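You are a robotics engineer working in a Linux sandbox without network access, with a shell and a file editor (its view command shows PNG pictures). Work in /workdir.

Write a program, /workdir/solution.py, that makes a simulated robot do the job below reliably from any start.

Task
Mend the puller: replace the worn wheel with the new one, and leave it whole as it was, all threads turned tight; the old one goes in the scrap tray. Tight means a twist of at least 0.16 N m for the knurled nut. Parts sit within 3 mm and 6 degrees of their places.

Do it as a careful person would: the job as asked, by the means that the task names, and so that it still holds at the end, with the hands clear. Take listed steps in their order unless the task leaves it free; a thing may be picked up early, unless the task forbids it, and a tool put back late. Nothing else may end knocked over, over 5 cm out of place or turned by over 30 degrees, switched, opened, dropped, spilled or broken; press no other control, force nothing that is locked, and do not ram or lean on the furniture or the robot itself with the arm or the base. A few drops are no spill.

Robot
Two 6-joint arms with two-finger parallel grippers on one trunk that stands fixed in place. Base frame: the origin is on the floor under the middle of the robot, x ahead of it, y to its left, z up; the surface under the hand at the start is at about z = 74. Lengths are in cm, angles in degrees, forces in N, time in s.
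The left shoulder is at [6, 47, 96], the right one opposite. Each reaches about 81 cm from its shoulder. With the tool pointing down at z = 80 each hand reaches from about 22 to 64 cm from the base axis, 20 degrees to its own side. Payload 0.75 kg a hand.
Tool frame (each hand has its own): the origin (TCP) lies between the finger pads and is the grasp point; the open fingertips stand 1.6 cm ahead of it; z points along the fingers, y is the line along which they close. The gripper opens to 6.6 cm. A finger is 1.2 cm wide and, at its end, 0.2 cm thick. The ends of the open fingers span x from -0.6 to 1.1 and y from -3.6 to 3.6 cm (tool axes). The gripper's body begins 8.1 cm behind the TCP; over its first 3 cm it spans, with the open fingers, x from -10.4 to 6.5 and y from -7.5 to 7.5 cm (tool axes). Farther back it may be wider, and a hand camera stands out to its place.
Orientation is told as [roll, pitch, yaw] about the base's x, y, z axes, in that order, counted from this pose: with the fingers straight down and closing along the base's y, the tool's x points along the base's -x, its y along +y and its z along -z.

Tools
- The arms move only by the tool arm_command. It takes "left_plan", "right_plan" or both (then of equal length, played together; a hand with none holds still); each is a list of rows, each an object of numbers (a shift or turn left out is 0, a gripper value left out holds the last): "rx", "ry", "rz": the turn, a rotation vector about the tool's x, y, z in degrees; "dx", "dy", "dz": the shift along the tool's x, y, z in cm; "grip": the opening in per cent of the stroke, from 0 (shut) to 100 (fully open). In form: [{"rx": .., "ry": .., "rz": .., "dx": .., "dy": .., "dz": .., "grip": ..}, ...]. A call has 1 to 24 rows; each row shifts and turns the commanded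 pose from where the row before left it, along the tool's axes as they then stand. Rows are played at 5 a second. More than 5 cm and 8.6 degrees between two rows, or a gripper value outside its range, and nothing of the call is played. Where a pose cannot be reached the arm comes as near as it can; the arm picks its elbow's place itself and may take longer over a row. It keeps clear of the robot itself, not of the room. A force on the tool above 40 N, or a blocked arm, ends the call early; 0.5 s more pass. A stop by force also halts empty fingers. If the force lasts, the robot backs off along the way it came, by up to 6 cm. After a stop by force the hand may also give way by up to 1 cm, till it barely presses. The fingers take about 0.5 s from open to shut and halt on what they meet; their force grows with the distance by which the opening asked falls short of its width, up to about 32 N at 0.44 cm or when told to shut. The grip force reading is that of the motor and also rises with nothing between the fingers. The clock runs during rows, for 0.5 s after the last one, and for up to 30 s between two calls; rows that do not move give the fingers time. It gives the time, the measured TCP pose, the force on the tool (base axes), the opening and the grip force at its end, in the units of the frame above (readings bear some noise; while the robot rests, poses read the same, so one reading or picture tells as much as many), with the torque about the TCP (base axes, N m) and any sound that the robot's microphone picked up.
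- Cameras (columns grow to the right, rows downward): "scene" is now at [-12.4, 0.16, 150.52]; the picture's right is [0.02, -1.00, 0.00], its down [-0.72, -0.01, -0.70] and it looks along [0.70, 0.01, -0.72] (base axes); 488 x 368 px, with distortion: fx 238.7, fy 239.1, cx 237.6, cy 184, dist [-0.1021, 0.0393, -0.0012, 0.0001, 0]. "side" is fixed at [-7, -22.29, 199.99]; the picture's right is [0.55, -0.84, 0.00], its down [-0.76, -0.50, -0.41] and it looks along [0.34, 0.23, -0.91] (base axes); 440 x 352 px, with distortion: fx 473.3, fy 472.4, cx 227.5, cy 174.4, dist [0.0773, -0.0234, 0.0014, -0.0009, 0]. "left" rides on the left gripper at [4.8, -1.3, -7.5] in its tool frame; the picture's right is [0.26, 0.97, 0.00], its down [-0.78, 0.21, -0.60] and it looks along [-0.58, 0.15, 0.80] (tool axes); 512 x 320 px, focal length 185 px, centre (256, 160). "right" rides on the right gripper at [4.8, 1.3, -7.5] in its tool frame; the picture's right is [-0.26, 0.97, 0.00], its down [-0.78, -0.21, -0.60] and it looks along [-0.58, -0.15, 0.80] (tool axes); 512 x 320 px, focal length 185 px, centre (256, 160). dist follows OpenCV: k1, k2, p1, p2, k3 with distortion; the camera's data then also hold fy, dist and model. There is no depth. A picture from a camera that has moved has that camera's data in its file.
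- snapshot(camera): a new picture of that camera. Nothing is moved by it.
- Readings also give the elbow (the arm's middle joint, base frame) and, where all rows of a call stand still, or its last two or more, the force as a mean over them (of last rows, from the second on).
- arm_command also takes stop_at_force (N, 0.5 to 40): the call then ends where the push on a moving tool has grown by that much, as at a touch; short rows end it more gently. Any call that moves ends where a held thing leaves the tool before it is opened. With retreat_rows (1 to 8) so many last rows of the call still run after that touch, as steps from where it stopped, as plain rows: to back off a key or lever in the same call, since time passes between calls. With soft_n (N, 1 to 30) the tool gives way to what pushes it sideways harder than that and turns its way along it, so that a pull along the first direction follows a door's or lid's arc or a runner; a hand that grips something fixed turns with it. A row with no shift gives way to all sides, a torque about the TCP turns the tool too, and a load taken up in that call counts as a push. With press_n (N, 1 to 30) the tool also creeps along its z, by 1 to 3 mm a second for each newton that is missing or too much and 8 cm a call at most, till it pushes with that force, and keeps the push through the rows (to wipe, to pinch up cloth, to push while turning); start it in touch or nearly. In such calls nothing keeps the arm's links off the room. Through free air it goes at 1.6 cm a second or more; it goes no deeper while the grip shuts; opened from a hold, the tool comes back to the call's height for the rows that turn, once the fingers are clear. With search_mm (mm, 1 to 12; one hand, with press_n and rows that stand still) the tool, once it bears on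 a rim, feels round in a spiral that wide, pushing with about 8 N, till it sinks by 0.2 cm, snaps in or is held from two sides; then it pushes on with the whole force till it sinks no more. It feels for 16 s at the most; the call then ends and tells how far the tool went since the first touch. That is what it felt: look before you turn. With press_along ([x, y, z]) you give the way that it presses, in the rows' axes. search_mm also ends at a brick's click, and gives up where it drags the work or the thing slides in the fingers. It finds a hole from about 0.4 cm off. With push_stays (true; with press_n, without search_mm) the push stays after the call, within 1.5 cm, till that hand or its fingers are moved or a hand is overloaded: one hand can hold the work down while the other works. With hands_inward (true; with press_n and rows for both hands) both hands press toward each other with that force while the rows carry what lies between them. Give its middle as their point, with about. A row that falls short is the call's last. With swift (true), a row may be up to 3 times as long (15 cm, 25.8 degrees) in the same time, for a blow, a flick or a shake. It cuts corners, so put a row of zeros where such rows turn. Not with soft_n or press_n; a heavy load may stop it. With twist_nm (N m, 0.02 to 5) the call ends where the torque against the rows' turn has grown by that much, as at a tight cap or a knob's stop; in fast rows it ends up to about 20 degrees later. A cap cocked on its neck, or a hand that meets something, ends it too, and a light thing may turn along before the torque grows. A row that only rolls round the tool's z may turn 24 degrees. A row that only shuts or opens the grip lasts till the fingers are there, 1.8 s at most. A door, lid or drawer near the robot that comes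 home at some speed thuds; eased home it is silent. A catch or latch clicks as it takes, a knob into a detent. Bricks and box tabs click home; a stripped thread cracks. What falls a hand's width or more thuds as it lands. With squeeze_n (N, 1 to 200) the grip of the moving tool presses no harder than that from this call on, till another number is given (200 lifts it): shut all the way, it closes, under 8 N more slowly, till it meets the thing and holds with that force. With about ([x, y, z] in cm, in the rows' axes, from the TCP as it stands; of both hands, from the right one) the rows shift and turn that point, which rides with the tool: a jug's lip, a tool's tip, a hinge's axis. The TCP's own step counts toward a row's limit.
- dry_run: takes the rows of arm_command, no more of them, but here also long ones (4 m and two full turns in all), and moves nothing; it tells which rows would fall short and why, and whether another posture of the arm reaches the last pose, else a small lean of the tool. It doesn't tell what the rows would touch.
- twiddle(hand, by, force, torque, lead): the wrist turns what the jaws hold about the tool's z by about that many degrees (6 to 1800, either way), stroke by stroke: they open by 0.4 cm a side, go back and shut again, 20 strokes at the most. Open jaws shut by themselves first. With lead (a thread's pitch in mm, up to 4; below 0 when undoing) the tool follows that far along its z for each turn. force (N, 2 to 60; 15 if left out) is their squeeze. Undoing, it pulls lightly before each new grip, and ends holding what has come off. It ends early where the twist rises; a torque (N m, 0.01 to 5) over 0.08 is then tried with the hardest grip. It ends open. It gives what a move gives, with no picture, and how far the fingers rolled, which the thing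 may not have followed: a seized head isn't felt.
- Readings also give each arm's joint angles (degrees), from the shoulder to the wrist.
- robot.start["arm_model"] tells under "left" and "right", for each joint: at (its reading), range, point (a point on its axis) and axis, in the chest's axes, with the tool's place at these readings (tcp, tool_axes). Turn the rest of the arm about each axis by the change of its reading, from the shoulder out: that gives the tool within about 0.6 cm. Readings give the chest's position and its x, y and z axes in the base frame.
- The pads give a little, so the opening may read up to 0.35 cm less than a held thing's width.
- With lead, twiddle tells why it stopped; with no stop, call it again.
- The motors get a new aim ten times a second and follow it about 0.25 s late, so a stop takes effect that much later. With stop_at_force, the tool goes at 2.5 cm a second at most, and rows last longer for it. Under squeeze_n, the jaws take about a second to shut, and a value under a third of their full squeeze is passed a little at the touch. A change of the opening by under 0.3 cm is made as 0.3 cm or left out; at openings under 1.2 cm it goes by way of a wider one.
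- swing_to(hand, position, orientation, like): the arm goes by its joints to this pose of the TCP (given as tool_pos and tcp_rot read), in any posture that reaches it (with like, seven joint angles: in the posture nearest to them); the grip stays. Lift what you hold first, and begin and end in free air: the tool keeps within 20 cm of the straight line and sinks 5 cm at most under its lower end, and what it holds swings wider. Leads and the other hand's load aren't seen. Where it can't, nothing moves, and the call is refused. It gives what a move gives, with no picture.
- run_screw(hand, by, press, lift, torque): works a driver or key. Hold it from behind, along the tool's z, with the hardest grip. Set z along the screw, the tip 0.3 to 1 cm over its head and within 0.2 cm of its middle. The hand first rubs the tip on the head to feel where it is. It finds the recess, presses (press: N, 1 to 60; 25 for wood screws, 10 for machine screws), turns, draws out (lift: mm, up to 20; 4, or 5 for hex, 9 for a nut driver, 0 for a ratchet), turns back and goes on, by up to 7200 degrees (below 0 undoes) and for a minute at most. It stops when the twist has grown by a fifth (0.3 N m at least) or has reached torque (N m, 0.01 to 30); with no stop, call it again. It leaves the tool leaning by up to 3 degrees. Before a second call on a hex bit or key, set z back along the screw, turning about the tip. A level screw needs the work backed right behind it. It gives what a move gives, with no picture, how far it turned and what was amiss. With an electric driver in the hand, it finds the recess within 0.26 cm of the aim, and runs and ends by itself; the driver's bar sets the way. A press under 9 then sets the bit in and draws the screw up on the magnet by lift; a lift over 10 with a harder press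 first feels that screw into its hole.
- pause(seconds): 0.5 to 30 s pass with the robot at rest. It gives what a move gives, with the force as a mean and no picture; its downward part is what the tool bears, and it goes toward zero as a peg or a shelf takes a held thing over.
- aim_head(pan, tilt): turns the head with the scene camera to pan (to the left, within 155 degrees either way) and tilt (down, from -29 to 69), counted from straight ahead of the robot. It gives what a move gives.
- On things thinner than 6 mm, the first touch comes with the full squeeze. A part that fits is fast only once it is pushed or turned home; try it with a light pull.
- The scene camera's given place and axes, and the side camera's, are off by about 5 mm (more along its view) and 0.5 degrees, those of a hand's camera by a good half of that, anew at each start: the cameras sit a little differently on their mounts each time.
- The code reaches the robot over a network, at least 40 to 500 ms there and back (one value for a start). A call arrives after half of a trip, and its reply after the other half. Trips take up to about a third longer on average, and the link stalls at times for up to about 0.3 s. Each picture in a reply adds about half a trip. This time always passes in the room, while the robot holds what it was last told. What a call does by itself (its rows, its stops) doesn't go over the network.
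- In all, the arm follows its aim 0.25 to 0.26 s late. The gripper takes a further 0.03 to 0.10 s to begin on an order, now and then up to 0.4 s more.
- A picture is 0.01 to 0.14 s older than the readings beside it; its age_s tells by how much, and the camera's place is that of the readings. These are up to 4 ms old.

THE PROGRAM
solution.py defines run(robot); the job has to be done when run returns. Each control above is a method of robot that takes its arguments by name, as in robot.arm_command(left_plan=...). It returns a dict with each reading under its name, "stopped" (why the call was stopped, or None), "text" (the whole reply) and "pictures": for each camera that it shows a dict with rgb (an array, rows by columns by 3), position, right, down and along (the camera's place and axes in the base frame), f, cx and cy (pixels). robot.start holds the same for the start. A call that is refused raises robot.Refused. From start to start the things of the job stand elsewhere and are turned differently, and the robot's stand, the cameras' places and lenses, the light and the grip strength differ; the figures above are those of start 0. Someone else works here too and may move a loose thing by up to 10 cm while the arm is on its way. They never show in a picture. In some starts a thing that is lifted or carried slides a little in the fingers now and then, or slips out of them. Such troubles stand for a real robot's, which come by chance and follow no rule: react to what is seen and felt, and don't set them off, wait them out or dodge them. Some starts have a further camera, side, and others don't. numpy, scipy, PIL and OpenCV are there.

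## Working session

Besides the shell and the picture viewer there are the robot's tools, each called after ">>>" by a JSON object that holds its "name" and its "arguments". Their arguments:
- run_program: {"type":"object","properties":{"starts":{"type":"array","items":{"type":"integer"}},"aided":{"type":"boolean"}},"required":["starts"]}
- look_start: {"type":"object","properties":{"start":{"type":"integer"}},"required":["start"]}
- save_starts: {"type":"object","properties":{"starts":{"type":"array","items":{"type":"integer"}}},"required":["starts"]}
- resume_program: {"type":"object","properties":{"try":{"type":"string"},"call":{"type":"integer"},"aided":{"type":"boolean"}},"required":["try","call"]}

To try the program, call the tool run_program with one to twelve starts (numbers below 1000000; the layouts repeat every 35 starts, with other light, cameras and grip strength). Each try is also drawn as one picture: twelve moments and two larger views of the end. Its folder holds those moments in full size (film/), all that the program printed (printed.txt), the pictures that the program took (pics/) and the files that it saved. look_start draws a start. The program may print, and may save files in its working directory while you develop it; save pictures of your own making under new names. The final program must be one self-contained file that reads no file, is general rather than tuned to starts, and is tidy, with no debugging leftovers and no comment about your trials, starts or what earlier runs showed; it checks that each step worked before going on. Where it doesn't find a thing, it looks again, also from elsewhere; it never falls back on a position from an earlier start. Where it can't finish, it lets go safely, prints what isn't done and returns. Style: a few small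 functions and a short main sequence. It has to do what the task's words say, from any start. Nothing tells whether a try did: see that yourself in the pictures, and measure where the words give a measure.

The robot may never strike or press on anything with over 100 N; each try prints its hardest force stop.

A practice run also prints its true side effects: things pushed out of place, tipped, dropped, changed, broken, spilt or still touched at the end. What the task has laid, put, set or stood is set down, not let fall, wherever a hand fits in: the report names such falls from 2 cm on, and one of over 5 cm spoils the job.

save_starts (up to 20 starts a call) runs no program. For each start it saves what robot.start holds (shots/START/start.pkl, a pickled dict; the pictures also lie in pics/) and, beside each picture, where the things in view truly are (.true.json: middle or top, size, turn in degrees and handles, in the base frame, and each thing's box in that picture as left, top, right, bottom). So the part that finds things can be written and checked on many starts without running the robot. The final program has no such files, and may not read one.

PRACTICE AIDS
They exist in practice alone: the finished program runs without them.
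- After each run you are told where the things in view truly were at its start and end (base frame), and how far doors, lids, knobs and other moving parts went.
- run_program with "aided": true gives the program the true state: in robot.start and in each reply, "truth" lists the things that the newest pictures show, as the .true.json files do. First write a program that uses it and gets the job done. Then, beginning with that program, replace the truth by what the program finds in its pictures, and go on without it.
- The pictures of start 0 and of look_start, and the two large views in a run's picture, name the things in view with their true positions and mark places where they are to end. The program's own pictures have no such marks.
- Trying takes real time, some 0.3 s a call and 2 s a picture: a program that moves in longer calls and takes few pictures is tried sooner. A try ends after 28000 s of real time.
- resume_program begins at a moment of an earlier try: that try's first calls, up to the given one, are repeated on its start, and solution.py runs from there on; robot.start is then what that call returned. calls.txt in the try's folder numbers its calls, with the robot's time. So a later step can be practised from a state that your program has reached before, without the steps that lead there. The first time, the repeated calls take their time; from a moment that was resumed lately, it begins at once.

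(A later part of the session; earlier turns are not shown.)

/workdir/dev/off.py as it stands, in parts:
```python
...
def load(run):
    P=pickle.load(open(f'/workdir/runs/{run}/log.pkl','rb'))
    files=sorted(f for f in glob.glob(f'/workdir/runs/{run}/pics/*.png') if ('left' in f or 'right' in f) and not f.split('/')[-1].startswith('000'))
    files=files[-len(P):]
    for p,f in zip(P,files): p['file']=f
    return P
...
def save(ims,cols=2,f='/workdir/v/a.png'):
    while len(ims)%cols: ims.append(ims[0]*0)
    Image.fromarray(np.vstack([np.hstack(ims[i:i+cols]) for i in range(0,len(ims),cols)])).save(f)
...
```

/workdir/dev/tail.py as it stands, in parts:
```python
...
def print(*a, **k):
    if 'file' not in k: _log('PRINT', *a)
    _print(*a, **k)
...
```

>>> {"name": "run_program", "arguments": {"starts": [204,205,206,208,209,210,211,212,213,214,216,217]}}

```text
start 204: the program ran to its end; ended at 660 s after 357 calls; force stops 0; side effects: none; picture: runs/074_start204/film.png
truly, at the start (base frame, cm): wheel middle [31.8, 12.9, 75.1], turned -32.0 degrees; spacer sleeve middle [38.5, 0.5, 80.8], turned -90.0 degrees; wheel middle [38.5, 0.5, 83.1], turned -90.0 degrees; toothed pulley middle [38.5, 0.5, 85.2], turned -90.0 degrees; knurled nut middle [38.5, 0.5, 87.3], turned -90.0 degrees; worn wheel middle [38.5, 0.5, 78.5], turned -90.0 degrees; scrap tray top [39.5, -14.7, 74.4], turned -90.0 degrees; binding thread cone middle [28.5, -29.2, 82.4], turned -40.0 degrees; binding thread cone middle [41.0, -29.2, 82.4], turned 10.0 degrees; scrap tray middle [39.5, -14.7, 75.5], turned -90.0 degrees; binding thread cone middle [53.5, -29.2, 82.4], turned -90.0 degrees; puller leaflet middle [61.1, -0.8, 87.3], turned -83.0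 degrees; square post middle [50.0, -39.7, 86.6], turned -90.0 degrees
truly, at the end (base frame, cm): wheel middle [38.5, 0.5, 78.5], turned 18.0 degrees; spacer sleeve middle [38.5, 0.5, 80.8], turned -1.0 degrees; wheel middle [38.5, 0.5, 83.1], turned -3.0 degrees; toothed pulley middle [38.5, 0.5, 85.2], turned -74.0 degrees; knurled nut middle [38.5, 0.5, 87.4], turned 172.0 degrees; worn wheel middle [40.1, -14.5, 75.5], turned -112.0 degrees; scrap tray top [39.6, -14.7, 74.4], turned -90.0 degrees; binding thread cone middle [28.5, -29.2, 82.4], turned -40.0 degrees; binding thread cone middle [41.0, -29.2, 82.4], turned 10.0 degrees; square post middle [50.0, -39.7, 86.6], turned -90.0 degrees; square post middle [56.0, -39.7, 86.6], turned -90.0 degrees; binding thread cone middle [53.5, -29.2, 82.4], turned -90.0 degrees; thread guide bar middle [27.0, -58.2, 75.8], turned -90.0 degrees; scrap tray middle [39.6, -14.7, 75.5], turned -90.0 degrees; bar rest middle [27.0, -58.2, 74.7], turned -90.0 degrees; post holder middle [53.0, -39.7, 75.6], turned 0.0 degrees
truly, parts that move: door lever turns from 0 (shut) to 40 (open) degrees: -0 at the start, -0 to -0 on the way, -0 at the end
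Setback: the nut slipped out of the fingers.
Setback: the wheel slipped out of the fingers.
The puller is mended and the worn wheel lies in the scrap tray.

start 205: the program ran to its end; ended at 591 s after 337 calls; force stops 0; side effects: none; picture: runs/074_start205/film.png
truly, at the start (base frame, cm): wheel middle [33.8, 9.7, 75.1], turned -141.0 degrees; wheel middle [38.5, -4.5, 83.1], turned -90.0 degrees; toothed pulley middle [38.5, -4.5, 85.2], turned -90.0 degrees; knurled nut middle [38.5, -4.5, 87.3], turned -90.0 degrees; worn wheel middle [38.5, -4.5, 78.5], turned -90.0 degrees; scrap tray top [39.5, -19.7, 74.4], turned -90.0 degrees; binding thread cone middle [28.5, -34.2, 82.4], turned -40.0 degrees; binding thread cone middle [41.0, -34.2, 82.4], turned 10.0 degrees; scrap tray middle [39.5, -19.7, 75.5], turned -90.0 degrees; binding thread cone middle [53.5, -34.2, 82.4], turned -90.0 degrees; square post middle [50.0, -44.7, 86.6], turned -90.0 degrees
truly, at the end (base frame, cm): wheel middle [38.5, -4.5, 78.5], turned -167.0 degrees; spacer sleeve middle [38.5, -4.5, 80.8], turned -92.0 degrees; wheel middle [38.5, -4.5, 83.1], turned -49.0 degrees; toothed pulley middle [38.5, -4.5, 85.2], turned -82.0 degrees; knurled nut middle [38.5, -4.5, 87.4], turned 163.0 degrees; worn wheel middle [40.2, -19.6, 75.5], turned -118.0 degrees; scrap tray top [39.5, -19.7, 74.4], turned -90.0 degrees; binding thread cone middle [28.5, -34.2, 82.4], turned -40.0 degrees; binding thread cone middle [41.0, -34.2, 82.4], turned 10.0 degrees; square post middle [50.0, -44.7, 86.6], turned -90.0 degrees; binding thread cone middle [53.5, -34.2, 82.4], turned -90.0 degrees; square post middle [56.0, -44.7, 86.6], turned -90.0 degrees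; scrap tray middle [39.5, -19.7, 75.5], turned -90.0 degrees; door lever middle [71.4, 36.2, 102.1], turned to -0.0 degrees (shut 0.0, open 40.0)
truly, parts that move: door lever turns from 0 (shut) to 40 (open) degrees: -0 at the start, -0 to -0 on the way, -0 at the end
The puller is mended and the worn wheel lies in the scrap tray.

start 206: the program ran to its end; ended at 650 s after 379 calls; force stops 0; side effects: none; picture: runs/074_start206/film.png
truly, at the start (base frame, cm): wheel middle [43.7, 7.5, 75.1], turned 110.0 degrees; wheel middle [38.5, -4.5, 83.1], turned -90.0 degrees; toothed pulley middle [38.5, -4.5, 85.2], turned -90.0 degrees; knurled nut middle [38.5, -4.5, 87.3], turned -90.0 degrees; worn wheel middle [38.5, -4.5, 78.5], turned -90.0 degrees; scrap tray top [39.5, -19.7, 74.4], turned -90.0 degrees; binding thread cone middle [28.5, -34.2, 82.4], turned -40.0 degrees; binding thread cone middle [41.0, -34.2, 82.4], turned 10.0 degrees; puller leaflet middle [60.7, -4.1, 87.3], turned -90.0 degrees; binding thread cone middle [53.5, -34.2, 82.4], turned -90.0 degrees; square post middle [50.0, -44.7, 86.6], turned -90.0 degrees; scrap tray middle [39.5, -19.7, 75.5], turned -90.0 degrees; square post middle [56.0, -44.7, 86.6], turned -90.0 degrees
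truly, at the end (base frame, cm): wheel middle [38.5, -4.5, 78.5], turned 57.0 degrees; spacer sleeve middle [38.5, -4.5, 80.8], turned -106.0 degrees; wheel middle [38.5, -4.5, 83.1], turned -80.0 degrees; toothed pulley middle [38.5, -4.5, 85.2], turned -76.0 degrees; knurled nut middle [38.5, -4.5, 87.4], turned 159.0 degrees; worn wheel middle [40.0, -19.4, 75.5], turned -115.0 degrees; scrap tray top [39.5, -19.7, 74.4], turned -90.0 degrees; binding thread cone middle [28.5, -34.2, 82.4], turned -40.0 degrees; binding thread cone middle [41.0, -34.2, 82.4], turned 10.0 degrees; square post middle [50.0, -44.7, 86.6], turned -90.0 degrees; binding thread cone middle [53.5, -34.2, 82.4], turned -90.0 degrees; square post middle [56.0, -44.7, 86.6], turned -90.0 degrees; scrap tray middle [39.5, -19.7, 75.5], turned -90.0 degrees; thread guide bar middle [27.0, -63.2, 75.8], turned -90.0 degrees
truly, parts that move: door lever turns from 0 (shut) to 40 (open) degrees: -0 at the start, -0 to -0 on the way, -0 at the end
Setback: the wheel is not where it was.
Setback: the nut did not catch the thread.
Setback: the nut did not catch the thread.
The puller is mended and the worn wheel lies in the scrap tray.

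start 208: the program ran to its end; ended at 595 s after 341 calls; force stops 0; side effects: none; picture: runs/074_start208/film.png
truly, at the start (base frame, cm): wheel middle [32.0, 11.7, 75.1], turned 151.0 degrees; wheel middle [43.5, 5.5, 83.1], turned -90.0 degrees; toothed pulley middle [43.5, 5.5, 85.2], turned -90.0 degrees; knurled nut middle [43.5, 5.5, 87.3], turned -90.0 degrees; worn wheel middle [43.5, 5.5, 78.5], turned -90.0 degrees; scrap tray top [44.5, -9.7, 74.4], turned -90.0 degrees; binding thread cone middle [33.5, -24.2, 82.4], turned -40.0 degrees; binding thread cone middle [46.0, -24.2, 82.4], turned 10.0 degrees; scrap tray middle [44.5, -9.7, 75.5], turned -90.0 degrees; binding thread cone middle [58.5, -24.2, 82.4], turned -90.0 degrees; square post middle [55.0, -34.7, 86.6], turned -90.0 degrees; puller leaflet middle [66.6, 6.4, 87.3], turned -88.0 degrees; square post middle [61.0, -34.7, 86.6], turned -90.0 degrees
truly, at the end (base frame, cm): wheel middle [43.5, 5.5, 78.5], turned 155.0 degrees; spacer sleeve middle [43.5, 5.5, 80.8], turned -113.0 degrees; wheel middle [43.5, 5.5, 83.1], turned -86.0 degrees; toothed pulley middle [43.5, 5.5, 85.2], turned -134.0 degrees; knurled nut middle [43.5, 5.5, 87.3], turned 154.0 degrees; worn wheel middle [44.5, -9.4, 75.5], turned -124.0 degrees; scrap tray top [44.5, -9.7, 74.4], turned -90.0 degrees; binding thread cone middle [33.5, -24.2, 82.4], turned -40.0 degrees; binding thread cone middle [46.0, -24.2, 82.4], turned 10.0 degrees; square post middle [55.0, -34.7, 86.6], turned -90.0 degrees; thread guide bar middle [32.0, -53.2, 75.8], turned -90.0 degrees; square post middle [61.0, -34.7, 86.6], turned -90.0 degrees; bar rest middle [32.0, -53.2, 74.7], turned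 -90.0 degrees; binding thread cone middle [58.5, -24.2, 82.4], turned -90.0 degrees; thread stand foot middle [45.0, -53.2, 79.7], turned -90.0 degrees
Setback: the pulley slipped out of the fingers.
The puller is mended and the worn wheel lies in the scrap tray.

start 209: the program ran to its end; ended at 512 s after 304 calls; force stops 0; side effects: puller nut is still touched; picture: runs/074_start209/film.png
truly, at the start (base frame, cm): wheel middle [34.6, 18.1, 75.1], turned -81.0 degrees; spacer sleeve middle [43.5, 5.5, 80.8], turned -90.0 degrees; wheel middle [43.5, 5.5, 83.1], turned -90.0 degrees; toothed pulley middle [43.5, 5.5, 85.2], turned -90.0 degrees; knurled nut middle [43.5, 5.5, 87.3], turned -90.0 degrees; worn wheel middle [43.5, 5.5, 78.5], turned -90.0 degrees; scrap tray top [44.5, -9.7, 74.4], turned -90.0 degrees; binding thread cone middle [33.5, -24.2, 82.4], turned -40.0 degrees; binding thread cone middle [46.0, -24.2, 82.4], turned 10.0 degrees; scrap tray middle [44.5, -9.7, 75.5], turned -90.0 degrees; binding thread cone middle [58.5, -24.2, 82.4], turned -90.0 degrees; puller leaflet middle [64.8, 5.7, 87.3], turned -84.0 degrees; square post middle [55.0, -34.7, 86.6], turned -90.0 degrees; square post middle [61.0, -34.7, 86.6], turned -90.0 degrees
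truly, at the end (base frame, cm): wheel middle [43.5, 5.5, 78.5], turned -101.0 degrees; spacer sleeve middle [43.5, 5.6, 80.8], turned -43.0 degrees; wheel middle [43.5, 5.5, 83.1], turned -89.0 degrees; toothed pulley middle [43.5, 5.6, 85.2], turned -74.0 degrees; knurled nut middle [11.7, 4.9, 15.0], turned 51.0 degrees; worn wheel middle [44.8, -9.2, 75.5], turned -147.0 degrees; scrap tray top [44.6, -9.6, 74.4], turned -90.0 degrees; binding thread cone middle [33.5, -24.2, 82.4], turned -40.0 degrees; binding thread cone middle [46.0, -24.2, 82.4], turned 10.0 degrees; square post middle [55.0, -34.7, 86.6], turned -90.0 degrees; thread guide bar middle [32.0, -53.2, 75.8], turned -90.0 degrees; bar rest middle [32.0, -53.2, 74.7], turned -90.0 degrees; square post middle [61.0, -34.7, 86.6], turned -90.0 degrees; binding thread cone middle [58.5, -24.2, 82.4], turned -90.0 degrees; thread stand foot middle [45.0, -53.2, 79.7], turned -90.0 degrees
truly, parts that move: door lever turns from 0 (shut) to 40 (open) degrees: -0 at the start, -0 to -0 on the way, -0 at the end
Setback: the nut slipped out of the fingers.
Stopped: the nut is not to be found. Not done: install the nut

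start 210: the program ran to its end; ended at 607 s after 328 calls; force stops 0; side effects: none; picture: runs/074_start210/film.png
truly, at the start (base frame, cm): wheel middle [35.4, 16.2, 75.1], turned 81.0 degrees; wheel middle [38.5, 0.5, 83.1], turned -90.0 degrees; toothed pulley middle [38.5, 0.5, 85.2], turned -90.0 degrees; knurled nut middle [38.5, 0.5, 87.3], turned -90.0 degrees; worn wheel middle [38.5, 0.5, 78.5], turned -90.0 degrees; scrap tray top [39.5, -14.7, 74.4], turned -90.0 degrees; binding thread cone middle [28.5, -29.2, 82.4], turned -40.0 degrees; binding thread cone middle [41.0, -29.2, 82.4], turned 10.0 degrees; scrap tray middle [39.5, -14.7, 75.5], turned -90.0 degrees; binding thread cone middle [53.5, -29.2, 82.4], turned -90.0 degrees; square post middle [50.0, -39.7, 86.6], turned -90.0 degrees; puller leaflet middle [64.8, 1.5, 87.3], turned -92.0 degrees; door lever middle [71.4, 41.1, 102.1], turned to -0.0 degrees (shut 0.0, open 40.0); square post middle [56.0, -39.7, 86.6], turned -90.0 degrees
truly, at the end (base frame, cm): wheel middle [38.5, 0.5, 78.5], turned 102.0 degrees; spacer sleeve middle [38.5, 0.5, 80.8], turned -92.0 degrees; wheel middle [38.5, 0.5, 83.1], turned -82.0 degrees; toothed pulley middle [38.6, 0.5, 85.2], turned -76.0 degrees; knurled nut middle [38.5, 0.5, 87.4], turned 163.0 degrees; worn wheel middle [39.9, -15.1, 75.5], turned -177.0 degrees; scrap tray top [39.6, -14.6, 74.4], turned -90.0 degrees; binding thread cone middle [28.5, -29.2, 82.4], turned -40.0 degrees; binding thread cone middle [41.0, -29.2, 82.4], turned 10.0 degrees; square post middle [50.0, -39.7, 86.6], turned -90.0 degrees; square post middle [56.0, -39.7, 86.6], turned -90.0 degrees; binding thread cone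 middle [53.5, -29.2, 82.4], turned -90.0 degrees; scrap tray middle [39.6, -14.6, 75.5], turned -90.0 degrees; thread guide bar middle [27.0, -58.2, 75.8], turned -90.0 degrees; bar rest middle [27.0, -58.2, 74.7], turned -90.0 degrees; post holder middle [53.0, -39.7, 75.6], turned 0.0 degrees
truly, parts that move: door lever turns from 0 (shut) to 40 (open) degrees: -0 at the start, -0 to -0 on the way, -0 at the end
The puller is mended and the worn wheel lies in the scrap tray.

start 211: the program ran to its end; ended at 616 s after 327 calls; force stops 0; side effects: none; picture: runs/074_start211/film.png
truly, at the start (base frame, cm): wheel middle [39.4, 18.4, 75.1], turned -142.0 degrees; wheel middle [43.5, 5.5, 83.1], turned -90.0 degrees; toothed pulley middle [43.5, 5.5, 85.2], turned -90.0 degrees; knurled nut middle [43.5, 5.5, 87.3], turned -90.0 degrees; worn wheel middle [43.5, 5.5, 78.5], turned -90.0 degrees; scrap tray top [44.5, -9.7, 74.4], turned -90.0 degrees; binding thread cone middle [33.5, -24.2, 82.4], turned -40.0 degrees; binding thread cone middle [46.0, -24.2, 82.4], turned 10.0 degrees; scrap tray middle [44.5, -9.7, 75.5], turned -90.0 degrees; binding thread cone middle [58.5, -24.2, 82.4], turned -90.0 degrees; puller leaflet middle [71.9, 3.6, 87.3], turned -89.0 degrees; square post middle [55.0, -34.7, 86.6], turned -90.0 degrees
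truly, at the end (base frame, cm): wheel middle [43.5, 5.5, 78.5], turned -58.0 degrees; spacer sleeve middle [43.5, 5.5, 80.8], turned -81.0 degrees; wheel middle [43.5, 5.5, 83.1], turned -90.0 degrees; toothed pulley middle [43.5, 5.5, 85.2], turned -90.0 degrees; knurled nut middle [43.5, 5.5, 87.4], turned 144.0 degrees; worn wheel middle [44.7, -9.3, 75.5], turned -144.0 degrees; scrap tray top [44.6, -9.6, 74.4], turned -90.0 degrees; binding thread cone middle [33.5, -24.2, 82.4], turned -40.0 degrees; binding thread cone middle [46.0, -24.2, 82.4], turned 10.0 degrees; square post middle [55.0, -34.7, 86.6], turned -90.0 degrees; thread guide bar middle [32.0, -53.2, 75.8], turned -90.0 degrees; square post middle [61.0, -34.7, 86.6], turned -90.0 degrees; bar rest middle [32.0, -53.2, 74.7], turned -90.0 degrees; binding thread cone middle [58.5, -24.2, 82.4], turned -90.0 degrees; thread stand foot middle [45.0, -53.2, 79.7], turned -90.0 degrees
The puller is mended and the worn wheel lies in the scrap tray.

start 212: the program ran to its end; ended at 596 s after 328 calls; force stops 0; side effects: none; picture: runs/074_start212/film.png
truly, at the start (base frame, cm): wheel middle [30.4, 16.0, 75.1], turned -19.0 degrees; spacer sleeve middle [38.5, 0.5, 80.8], turned -90.0 degrees; wheel middle [38.5, 0.5, 83.1], turned -90.0 degrees; toothed pulley middle [38.5, 0.5, 85.2], turned -90.0 degrees; knurled nut middle [38.5, 0.5, 87.3], turned -90.0 degrees; worn wheel middle [38.5, 0.5, 78.5], turned -90.0 degrees; scrap tray top [39.5, -14.7, 74.4], turned -90.0 degrees; binding thread cone middle [28.5, -29.2, 82.4], turned -40.0 degrees; binding thread cone middle [41.0, -29.2, 82.4], turned 10.0 degrees; scrap tray middle [39.5, -14.7, 75.5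], turned -90.0 degrees; binding thread cone middle [53.5, -29.2, 82.4], turned -90.0 degrees; puller leaflet middle [61.0, -0.1, 87.3], turned -98.0 degrees; square post middle [50.0, -39.7, 86.6], turned -90.0 degrees; square post middle [56.0, -39.7, 86.6], turned -90.0 degrees
truly, at the end (base frame, cm): wheel middle [38.5, 0.5, 78.5], turned -62.0 degrees; spacer sleeve middle [38.5, 0.5, 80.8], turned -101.0 degrees; wheel middle [38.5, 0.6, 83.1], turned -79.0 degrees; toothed pulley middle [38.5, 0.5, 85.2], turned -113.0 degrees; knurled nut middle [38.5, 0.5, 87.4], turned 158.0 degrees; worn wheel middle [39.9, -14.9, 75.5], turned -114.0 degrees; scrap tray top [39.6, -14.6, 74.4], turned -90.0 degrees; binding thread cone middle [28.5, -29.2, 82.4], turned -40.0 degrees; binding thread cone middle [41.0, -29.2, 82.4], turned 10.0 degrees; square post middle [50.0, -39.7, 86.6], turned -90.0 degrees; square post middle [56.0, -39.7, 86.6], turned -90.0 degrees; binding thread cone middle [53.5, -29.2, 82.4], turned -90.0 degrees; scrap tray middle [39.6, -14.6, 75.5], turned -90.0 degrees; thread guide bar middle [27.0, -58.2, 75.8], turned -90.0 degrees; bar rest middle [27.0, -58.2, 74.7], turned -90.0 degrees; post holder middle [53.0, -39.7, 75.6], turned 0.0 degrees
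truly, parts that move: door lever turns from 0 (shut) to 40 (open) degrees: -0 at the start, -0 to -0 on the way, -0 at the end
The puller is mended and the worn wheel lies in the scrap tray.

start 213: the program ran to its end; ended at 617 s after 368 calls; force stops 0; side effects: none; picture: runs/074_start213/film.png
truly, at the start (base frame, cm): wheel middle [37.0, 18.6, 75.1], turned 126.0 degrees; wheel middle [38.5, 0.5, 83.1], turned -90.0 degrees; toothed pulley middle [38.5, 0.5, 85.2], turned -90.0 degrees; knurled nut middle [38.5, 0.5, 87.3], turned -90.0 degrees; worn wheel middle [38.5, 0.5, 78.5], turned -90.0 degrees; scrap tray top [39.5, -14.7, 74.4], turned -90.0 degrees; binding thread cone middle [28.5, -29.2, 82.4], turned -40.0 degrees; binding thread cone middle [41.0, -29.2, 82.4], turned 10.0 degrees; scrap tray middle [39.5, -14.7, 75.5], turned -90.0 degrees; binding thread cone middle [53.5, -29.2, 82.4], turned -90.0 degrees; square post middle [50.0, -39.7, 86.6], turned -90.0 degrees; square post middle [56.0, -39.7, 86.6], turned -90.0 degrees; puller leaflet middle [61.3, 1.2, 87.3], turned -85.0 degrees; post holder middle [53.0, -39.7, 75.6], turned 0.0 degrees
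truly, at the end (base frame, cm): wheel middle [38.5, 0.5, 78.5], turned 143.0 degrees; spacer sleeve middle [38.5, 0.5, 80.8], turned -92.0 degrees; wheel middle [38.5, 0.5, 83.1], turned -105.0 degrees; toothed pulley middle [38.5, 0.5, 85.2], turned -162.0 degrees; knurled nut middle [38.5, 0.5, 87.4], turned 115.0 degrees; worn wheel middle [39.7, -15.0, 75.5], turned -146.0 degrees; scrap tray top [39.5, -14.7, 74.4], turned -90.0 degrees; binding thread cone middle [28.5, -29.2, 82.4], turned -40.0 degrees; binding thread cone middle [41.0, -29.2, 82.4], turned 10.0 degrees; square post middle [50.0, -39.7, 86.6], turned -90.0 degrees; square post middle [56.0, -39.7, 86.6], turned -90.0 degrees; binding thread cone middle [53.5, -29.2, 82.4], turned -90.0 degrees; thread guide bar middle [27.0, -58.2, 75.8], turned -90.0 degrees; scrap tray middle [39.5, -14.7, 75.5], turned -90.0 degrees; bar rest middle [27.0, -58.2, 74.7], turned -90.0 degrees; post holder middle [53.0, -39.7, 75.6], turned 0.0 degrees
Setback: the sleeve slipped out of the fingers.
Setback: the pulley slipped out of the fingers.
Setback: the pulley is not where it was.
The puller is mended and the worn wheel lies in the scrap tray.

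start 214: the program ran to its end; ended at 617 s after 323 calls; force stops 0; side effects: none; picture: runs/074_start214/film.png
truly, at the start (base frame, cm): wheel middle [45.2, 6.8, 75.1], turned 50.0 degrees; wheel middle [43.5, -9.5, 83.1], turned -90.0 degrees; toothed pulley middle [43.5, -9.5, 85.2], turned -90.0 degrees; knurled nut middle [43.5, -9.5, 87.3], turned -90.0 degrees; worn wheel middle [43.5, -9.5, 78.5], turned -90.0 degrees; scrap tray top [44.5, -24.7, 74.4], turned -90.0 degrees; binding thread cone middle [33.5, -39.2, 82.4], turned -40.0 degrees; binding thread cone middle [46.0, -39.2, 82.4], turned 10.0 degrees; scrap tray middle [44.5, -24.7, 75.5], turned -90.0 degrees; square post middle [55.0, -49.7, 86.6], turned -90.0 degrees; binding thread cone middle [58.5, -39.2, 82.4], turned -90.0 degrees; square post middle [61.0, -49.7, 86.6], turned -90.0 degrees; puller leaflet middle [69.9, -9.6, 87.3], turned -87.0 degrees
truly, at the end (base frame, cm): wheel middle [43.5, -9.4, 78.5], turned 11.0 degrees; spacer sleeve middle [43.5, -9.5, 80.8], turned -88.0 degrees; wheel middle [43.5, -9.5, 83.1], turned -161.0 degrees; toothed pulley middle [43.5, -9.5, 85.2], turned -91.0 degrees; knurled nut middle [43.5, -9.5, 87.4], turned 92.0 degrees; worn wheel middle [44.9, -24.6, 75.5], turned -115.0 degrees; scrap tray top [44.6, -24.6, 74.4], turned -90.0 degrees; binding thread cone middle [33.5, -39.2, 82.4], turned -40.0 degrees; binding thread cone middle [46.0, -39.2, 82.4], turned 10.0 degrees; square post middle [55.0, -49.7, 86.6], turned -90.0 degrees; scrap tray middle [44.6, -24.6, 75.5], turned -90.0 degrees; binding thread cone middle [58.5, -39.2, 82.4], turned -90.0 degrees; square post middle [61.0, -49.7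, 86.6], turned -90.0 degrees
Setback: the nut slipped out of the fingers.
The puller is mended and the worn wheel lies in the scrap tray.

start 216: the program ran to its end; ended at 574 s after 320 calls; force stops 0; side effects: none; picture: runs/074_start216/film.png
truly, at the start (base frame, cm): wheel middle [36.1, 16.1, 75.1], turned -113.0 degrees; wheel middle [48.5, 10.5, 83.1], turned -90.0 degrees; toothed pulley middle [48.5, 10.5, 85.2], turned -90.0 degrees; knurled nut middle [48.5, 10.5, 87.3], turned -90.0 degrees; worn wheel middle [48.5, 10.5, 78.5], turned -90.0 degrees; scrap tray top [49.5, -4.7, 74.4], turned -90.0 degrees; binding thread cone middle [38.5, -19.2, 82.4], turned -40.0 degrees; binding thread cone middle [51.0, -19.2, 82.4], turned 10.0 degrees; scrap tray middle [49.5, -4.7, 75.5], turned -90.0 degrees; binding thread cone middle [63.5, -19.2, 82.4], turned -90.0 degrees; square post middle [60.0, -29.7, 86.6], turned -90.0 degrees; square post middle [66.0, -29.7, 86.6], turned -90.0 degrees
truly, at the end (base frame, cm): wheel middle [48.5, 10.5, 78.5], turned -78.0 degrees; wheel middle [48.5, 10.5, 83.1], turned -91.0 degrees; toothed pulley middle [48.5, 10.5, 85.2], turned -91.0 degrees; knurled nut middle [48.5, 10.5, 87.3], turned 148.0 degrees; worn wheel middle [49.5, -4.3, 75.5], turned -35.0 degrees; scrap tray top [49.4, -4.5, 74.4], turned -89.0 degrees; binding thread cone middle [38.5, -19.2, 82.4], turned -40.0 degrees; thread guide bar middle [37.0, -48.2, 75.8], turned -90.0 degrees; binding thread cone middle [51.0, -19.2, 82.4], turned 10.0 degrees; bar rest middle [37.0, -48.2, 74.7], turned -90.0 degrees; square post middle [60.0, -29.7, 86.6], turned -90.0 degrees; thread stand foot middle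 [50.0, -48.2, 79.7], turned -90.0 degrees
truly, parts that move: door lever turns from 0 (shut) to 40 (open) degrees: -0 at the start, -0 to -0 on the way, -0 at the end
The puller is mended and the worn wheel lies in the scrap tray.

start 217: the program ran to its end; ended at 576 s after 332 calls; force stops 0; side effects: none; picture: runs/074_start217/film.png
truly, at the start (base frame, cm): wheel middle [37.9, 14.4, 75.1], turned -30.0 degrees; wheel middle [38.5, 0.5, 83.1], turned -90.0 degrees; toothed pulley middle [38.5, 0.5, 85.2], turned -90.0 degrees; knurled nut middle [38.5, 0.5, 87.3], turned -90.0 degrees; worn wheel middle [38.5, 0.5, 78.5], turned -90.0 degrees; scrap tray top [39.5, -14.7, 74.4], turned -90.0 degrees; binding thread cone middle [28.5, -29.2, 82.4], turned -40.0 degrees; binding thread cone middle [41.0, -29.2, 82.4], turned 10.0 degrees; scrap tray middle [39.5, -14.7, 75.5], turned -90.0 degrees; binding thread cone middle [53.5, -29.2, 82.4], turned -90.0 degrees; square post middle [50.0, -39.7, 86.6], turned -90.0 degrees; square post middle [56.0, -39.7, 86.6], turned -90.0 degrees; puller leaflet middle [65.6, -0.3, 87.3], turned -85.0 degrees; post holder middle [53.0, -39.7, 75.6], turned 0.0 degrees
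truly, at the end (base frame, cm): wheel middle [38.5, 0.5, 78.5], turned -114.0 degrees; spacer sleeve middle [38.5, 0.5, 80.8], turned -112.0 degrees; wheel middle [38.5, 0.5, 83.1], turned -79.0 degrees; toothed pulley middle [38.5, 0.5, 85.2], turned -88.0 degrees; knurled nut middle [38.5, 0.5, 87.4], turned 157.0 degrees; worn wheel middle [39.9, -14.4, 75.5], turned -109.0 degrees; scrap tray top [39.6, -14.7, 74.4], turned -90.0 degrees; binding thread cone middle [28.5, -29.2, 82.4], turned -40.0 degrees; binding thread cone middle [41.0, -29.2, 82.4], turned 10.0 degrees; square post middle [50.0, -39.7, 86.6], turned -90.0 degrees; square post middle [56.0, -39.7, 86.6], turned -90.0 degrees; binding thread cone middle [53.5, -29.2, 82.4], turned -90.0 degrees; scrap tray middle [39.6, -14.7, 75.5], turned -90.0 degrees; thread guide bar middle [27.0, -58.2, 75.8], turned -90.0 degrees; post holder middle [53.0, -39.7, 75.6], turned 0.0 degrees; bar rest middle [27.0, -58.2, 74.7], turned -90.0 degrees
truly, parts that move: door lever turns from 0 (shut) to 40 (open) degrees: -0 at the start, -0 to -0 on the way, -0 at the end
The puller is mended and the worn wheel lies in the scrap tray.
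```

View /workdir/runs/074_start209/film.png

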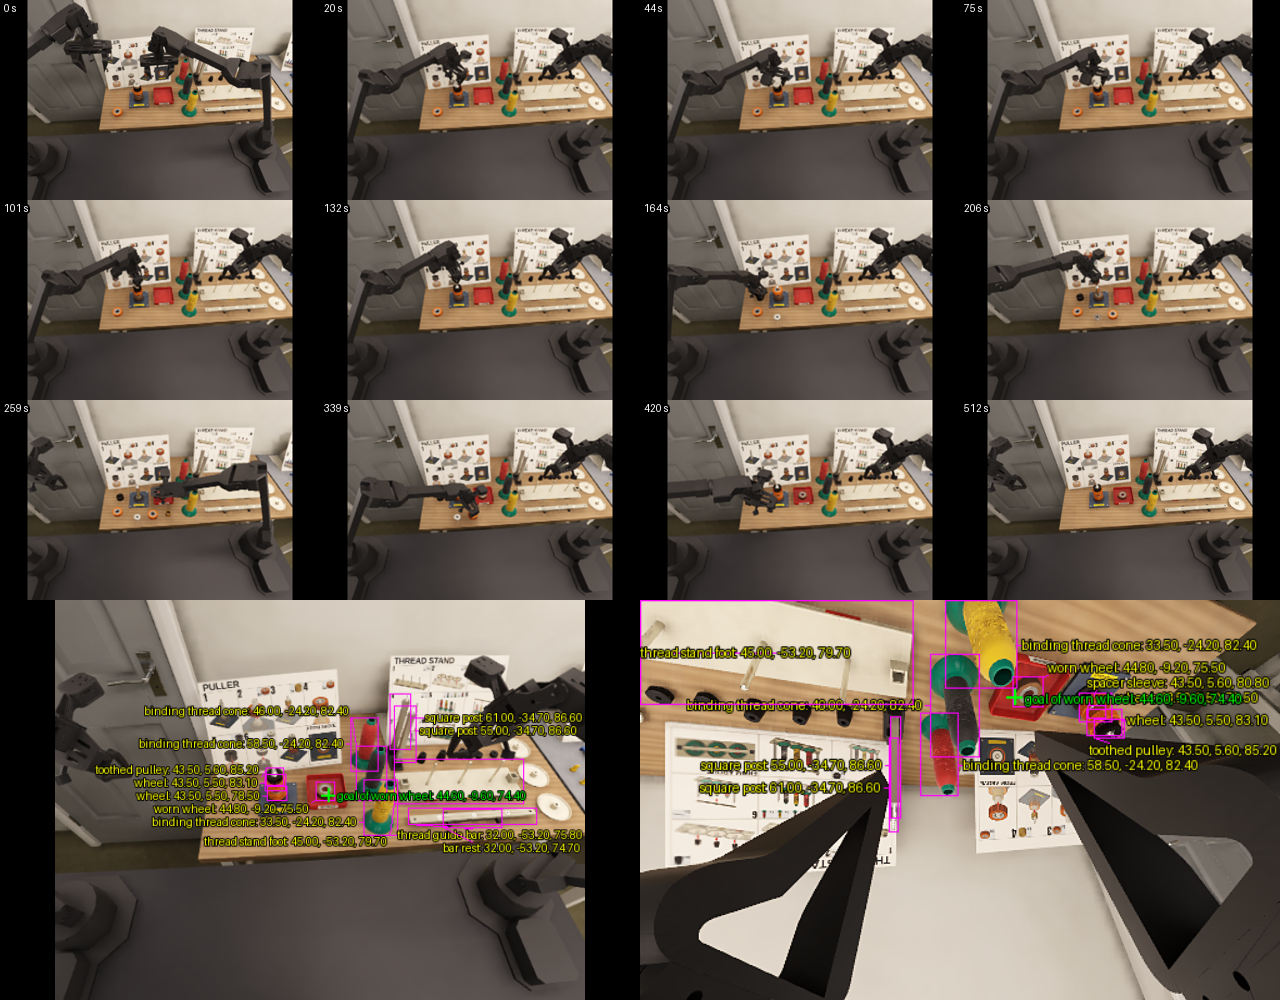

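```bash
cd /workdir && ls runs/074_start209; sed -n 236,275p runs/074_start209/calls.txt | tr '\n' ';'; ls runs/074_start209/pics | grep png | tail -32 | tr '\n' ' '
```

```text
calls.txt
film
film.png
pics
printed.txt
solution.py
236 378.8 s arm_command;237 378.9 s snapshot;238 380.6 s arm_command;239 381.8 s arm_command;240 382.8 s arm_command;241 384.2 s arm_command;242 385.6 s arm_command;243 387.0 s arm_command;244 388.2 s arm_command;245 390.2 s arm_command;246 390.4 s snapshot;247 392.7 s arm_command;248 392.8 s snapshot;249 394.6 s arm_command;250 394.7 s snapshot;251 396.4 s arm_command;252 397.8 s arm_command;253 399.0 s arm_command;254 400.4 s arm_command;255 402.3 s arm_command;256 403.8 s arm_command;257 405.0 s arm_command;258 406.8 s arm_command;259 406.9 s snapshot;260 409.5 s arm_command;261 409.6 s snapshot;262 413.4 s arm_command;263 413.5 s snapshot;264 415.9 s arm_command;265 416.0 s snapshot;266 420.2 s arm_command;267 420.3 s snapshot;268 425.9 s arm_command;269 426.0 s snapshot;270 431.1 s arm_command;271 431.1 s snapshot;272 435.4 s arm_command;273 435.5 s snapshot;274 441.0 s arm_command;275 441.1 s snapshot;249_left.png 251_left.png 263_left.png 265_left.png 267_left.png 274_left.png 276_left.png 285_left.png 287_left.png 289_left.png 299_left.png 301_left.png 303_left.png 305_left.png 308_left.png 310_left.png 312_left.png 314_left.png 316_left.png 319_left.png 321_left.png 323_left.png 325_left.png 327_left.png 330_left.png 332_left.png 334_left.png 336_left.png 338_left.png 340_left.png 343_left.png 345_left.png 
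```

```bash
cd /workdir && python3 - <<'E'
from PIL import Image
import json
N=[285,287,289,299,301,303]
im=Image.new('RGB',(1536,640))
for i,n in enumerate(N):
    im.paste(Image.open(f'runs/074_start209/pics/{n}_left.png'),(512*(i%3),320*(i//3)))
    d=json.load(open(f'runs/074_start209/pics/{n}_left.json')); print(n,d.get('position'))
im.save('v/a.png')
E
```

```text
285 [35.55, 11.94, 97.28]
287 [26.0, 10.35, 95.15]
289 [26.06, 10.03, 87.49]
299 [33.74, 14.31, 102.79]
301 [29.0, 7.81, 102.72]
303 [40.27, 18.88, 102.12]
```

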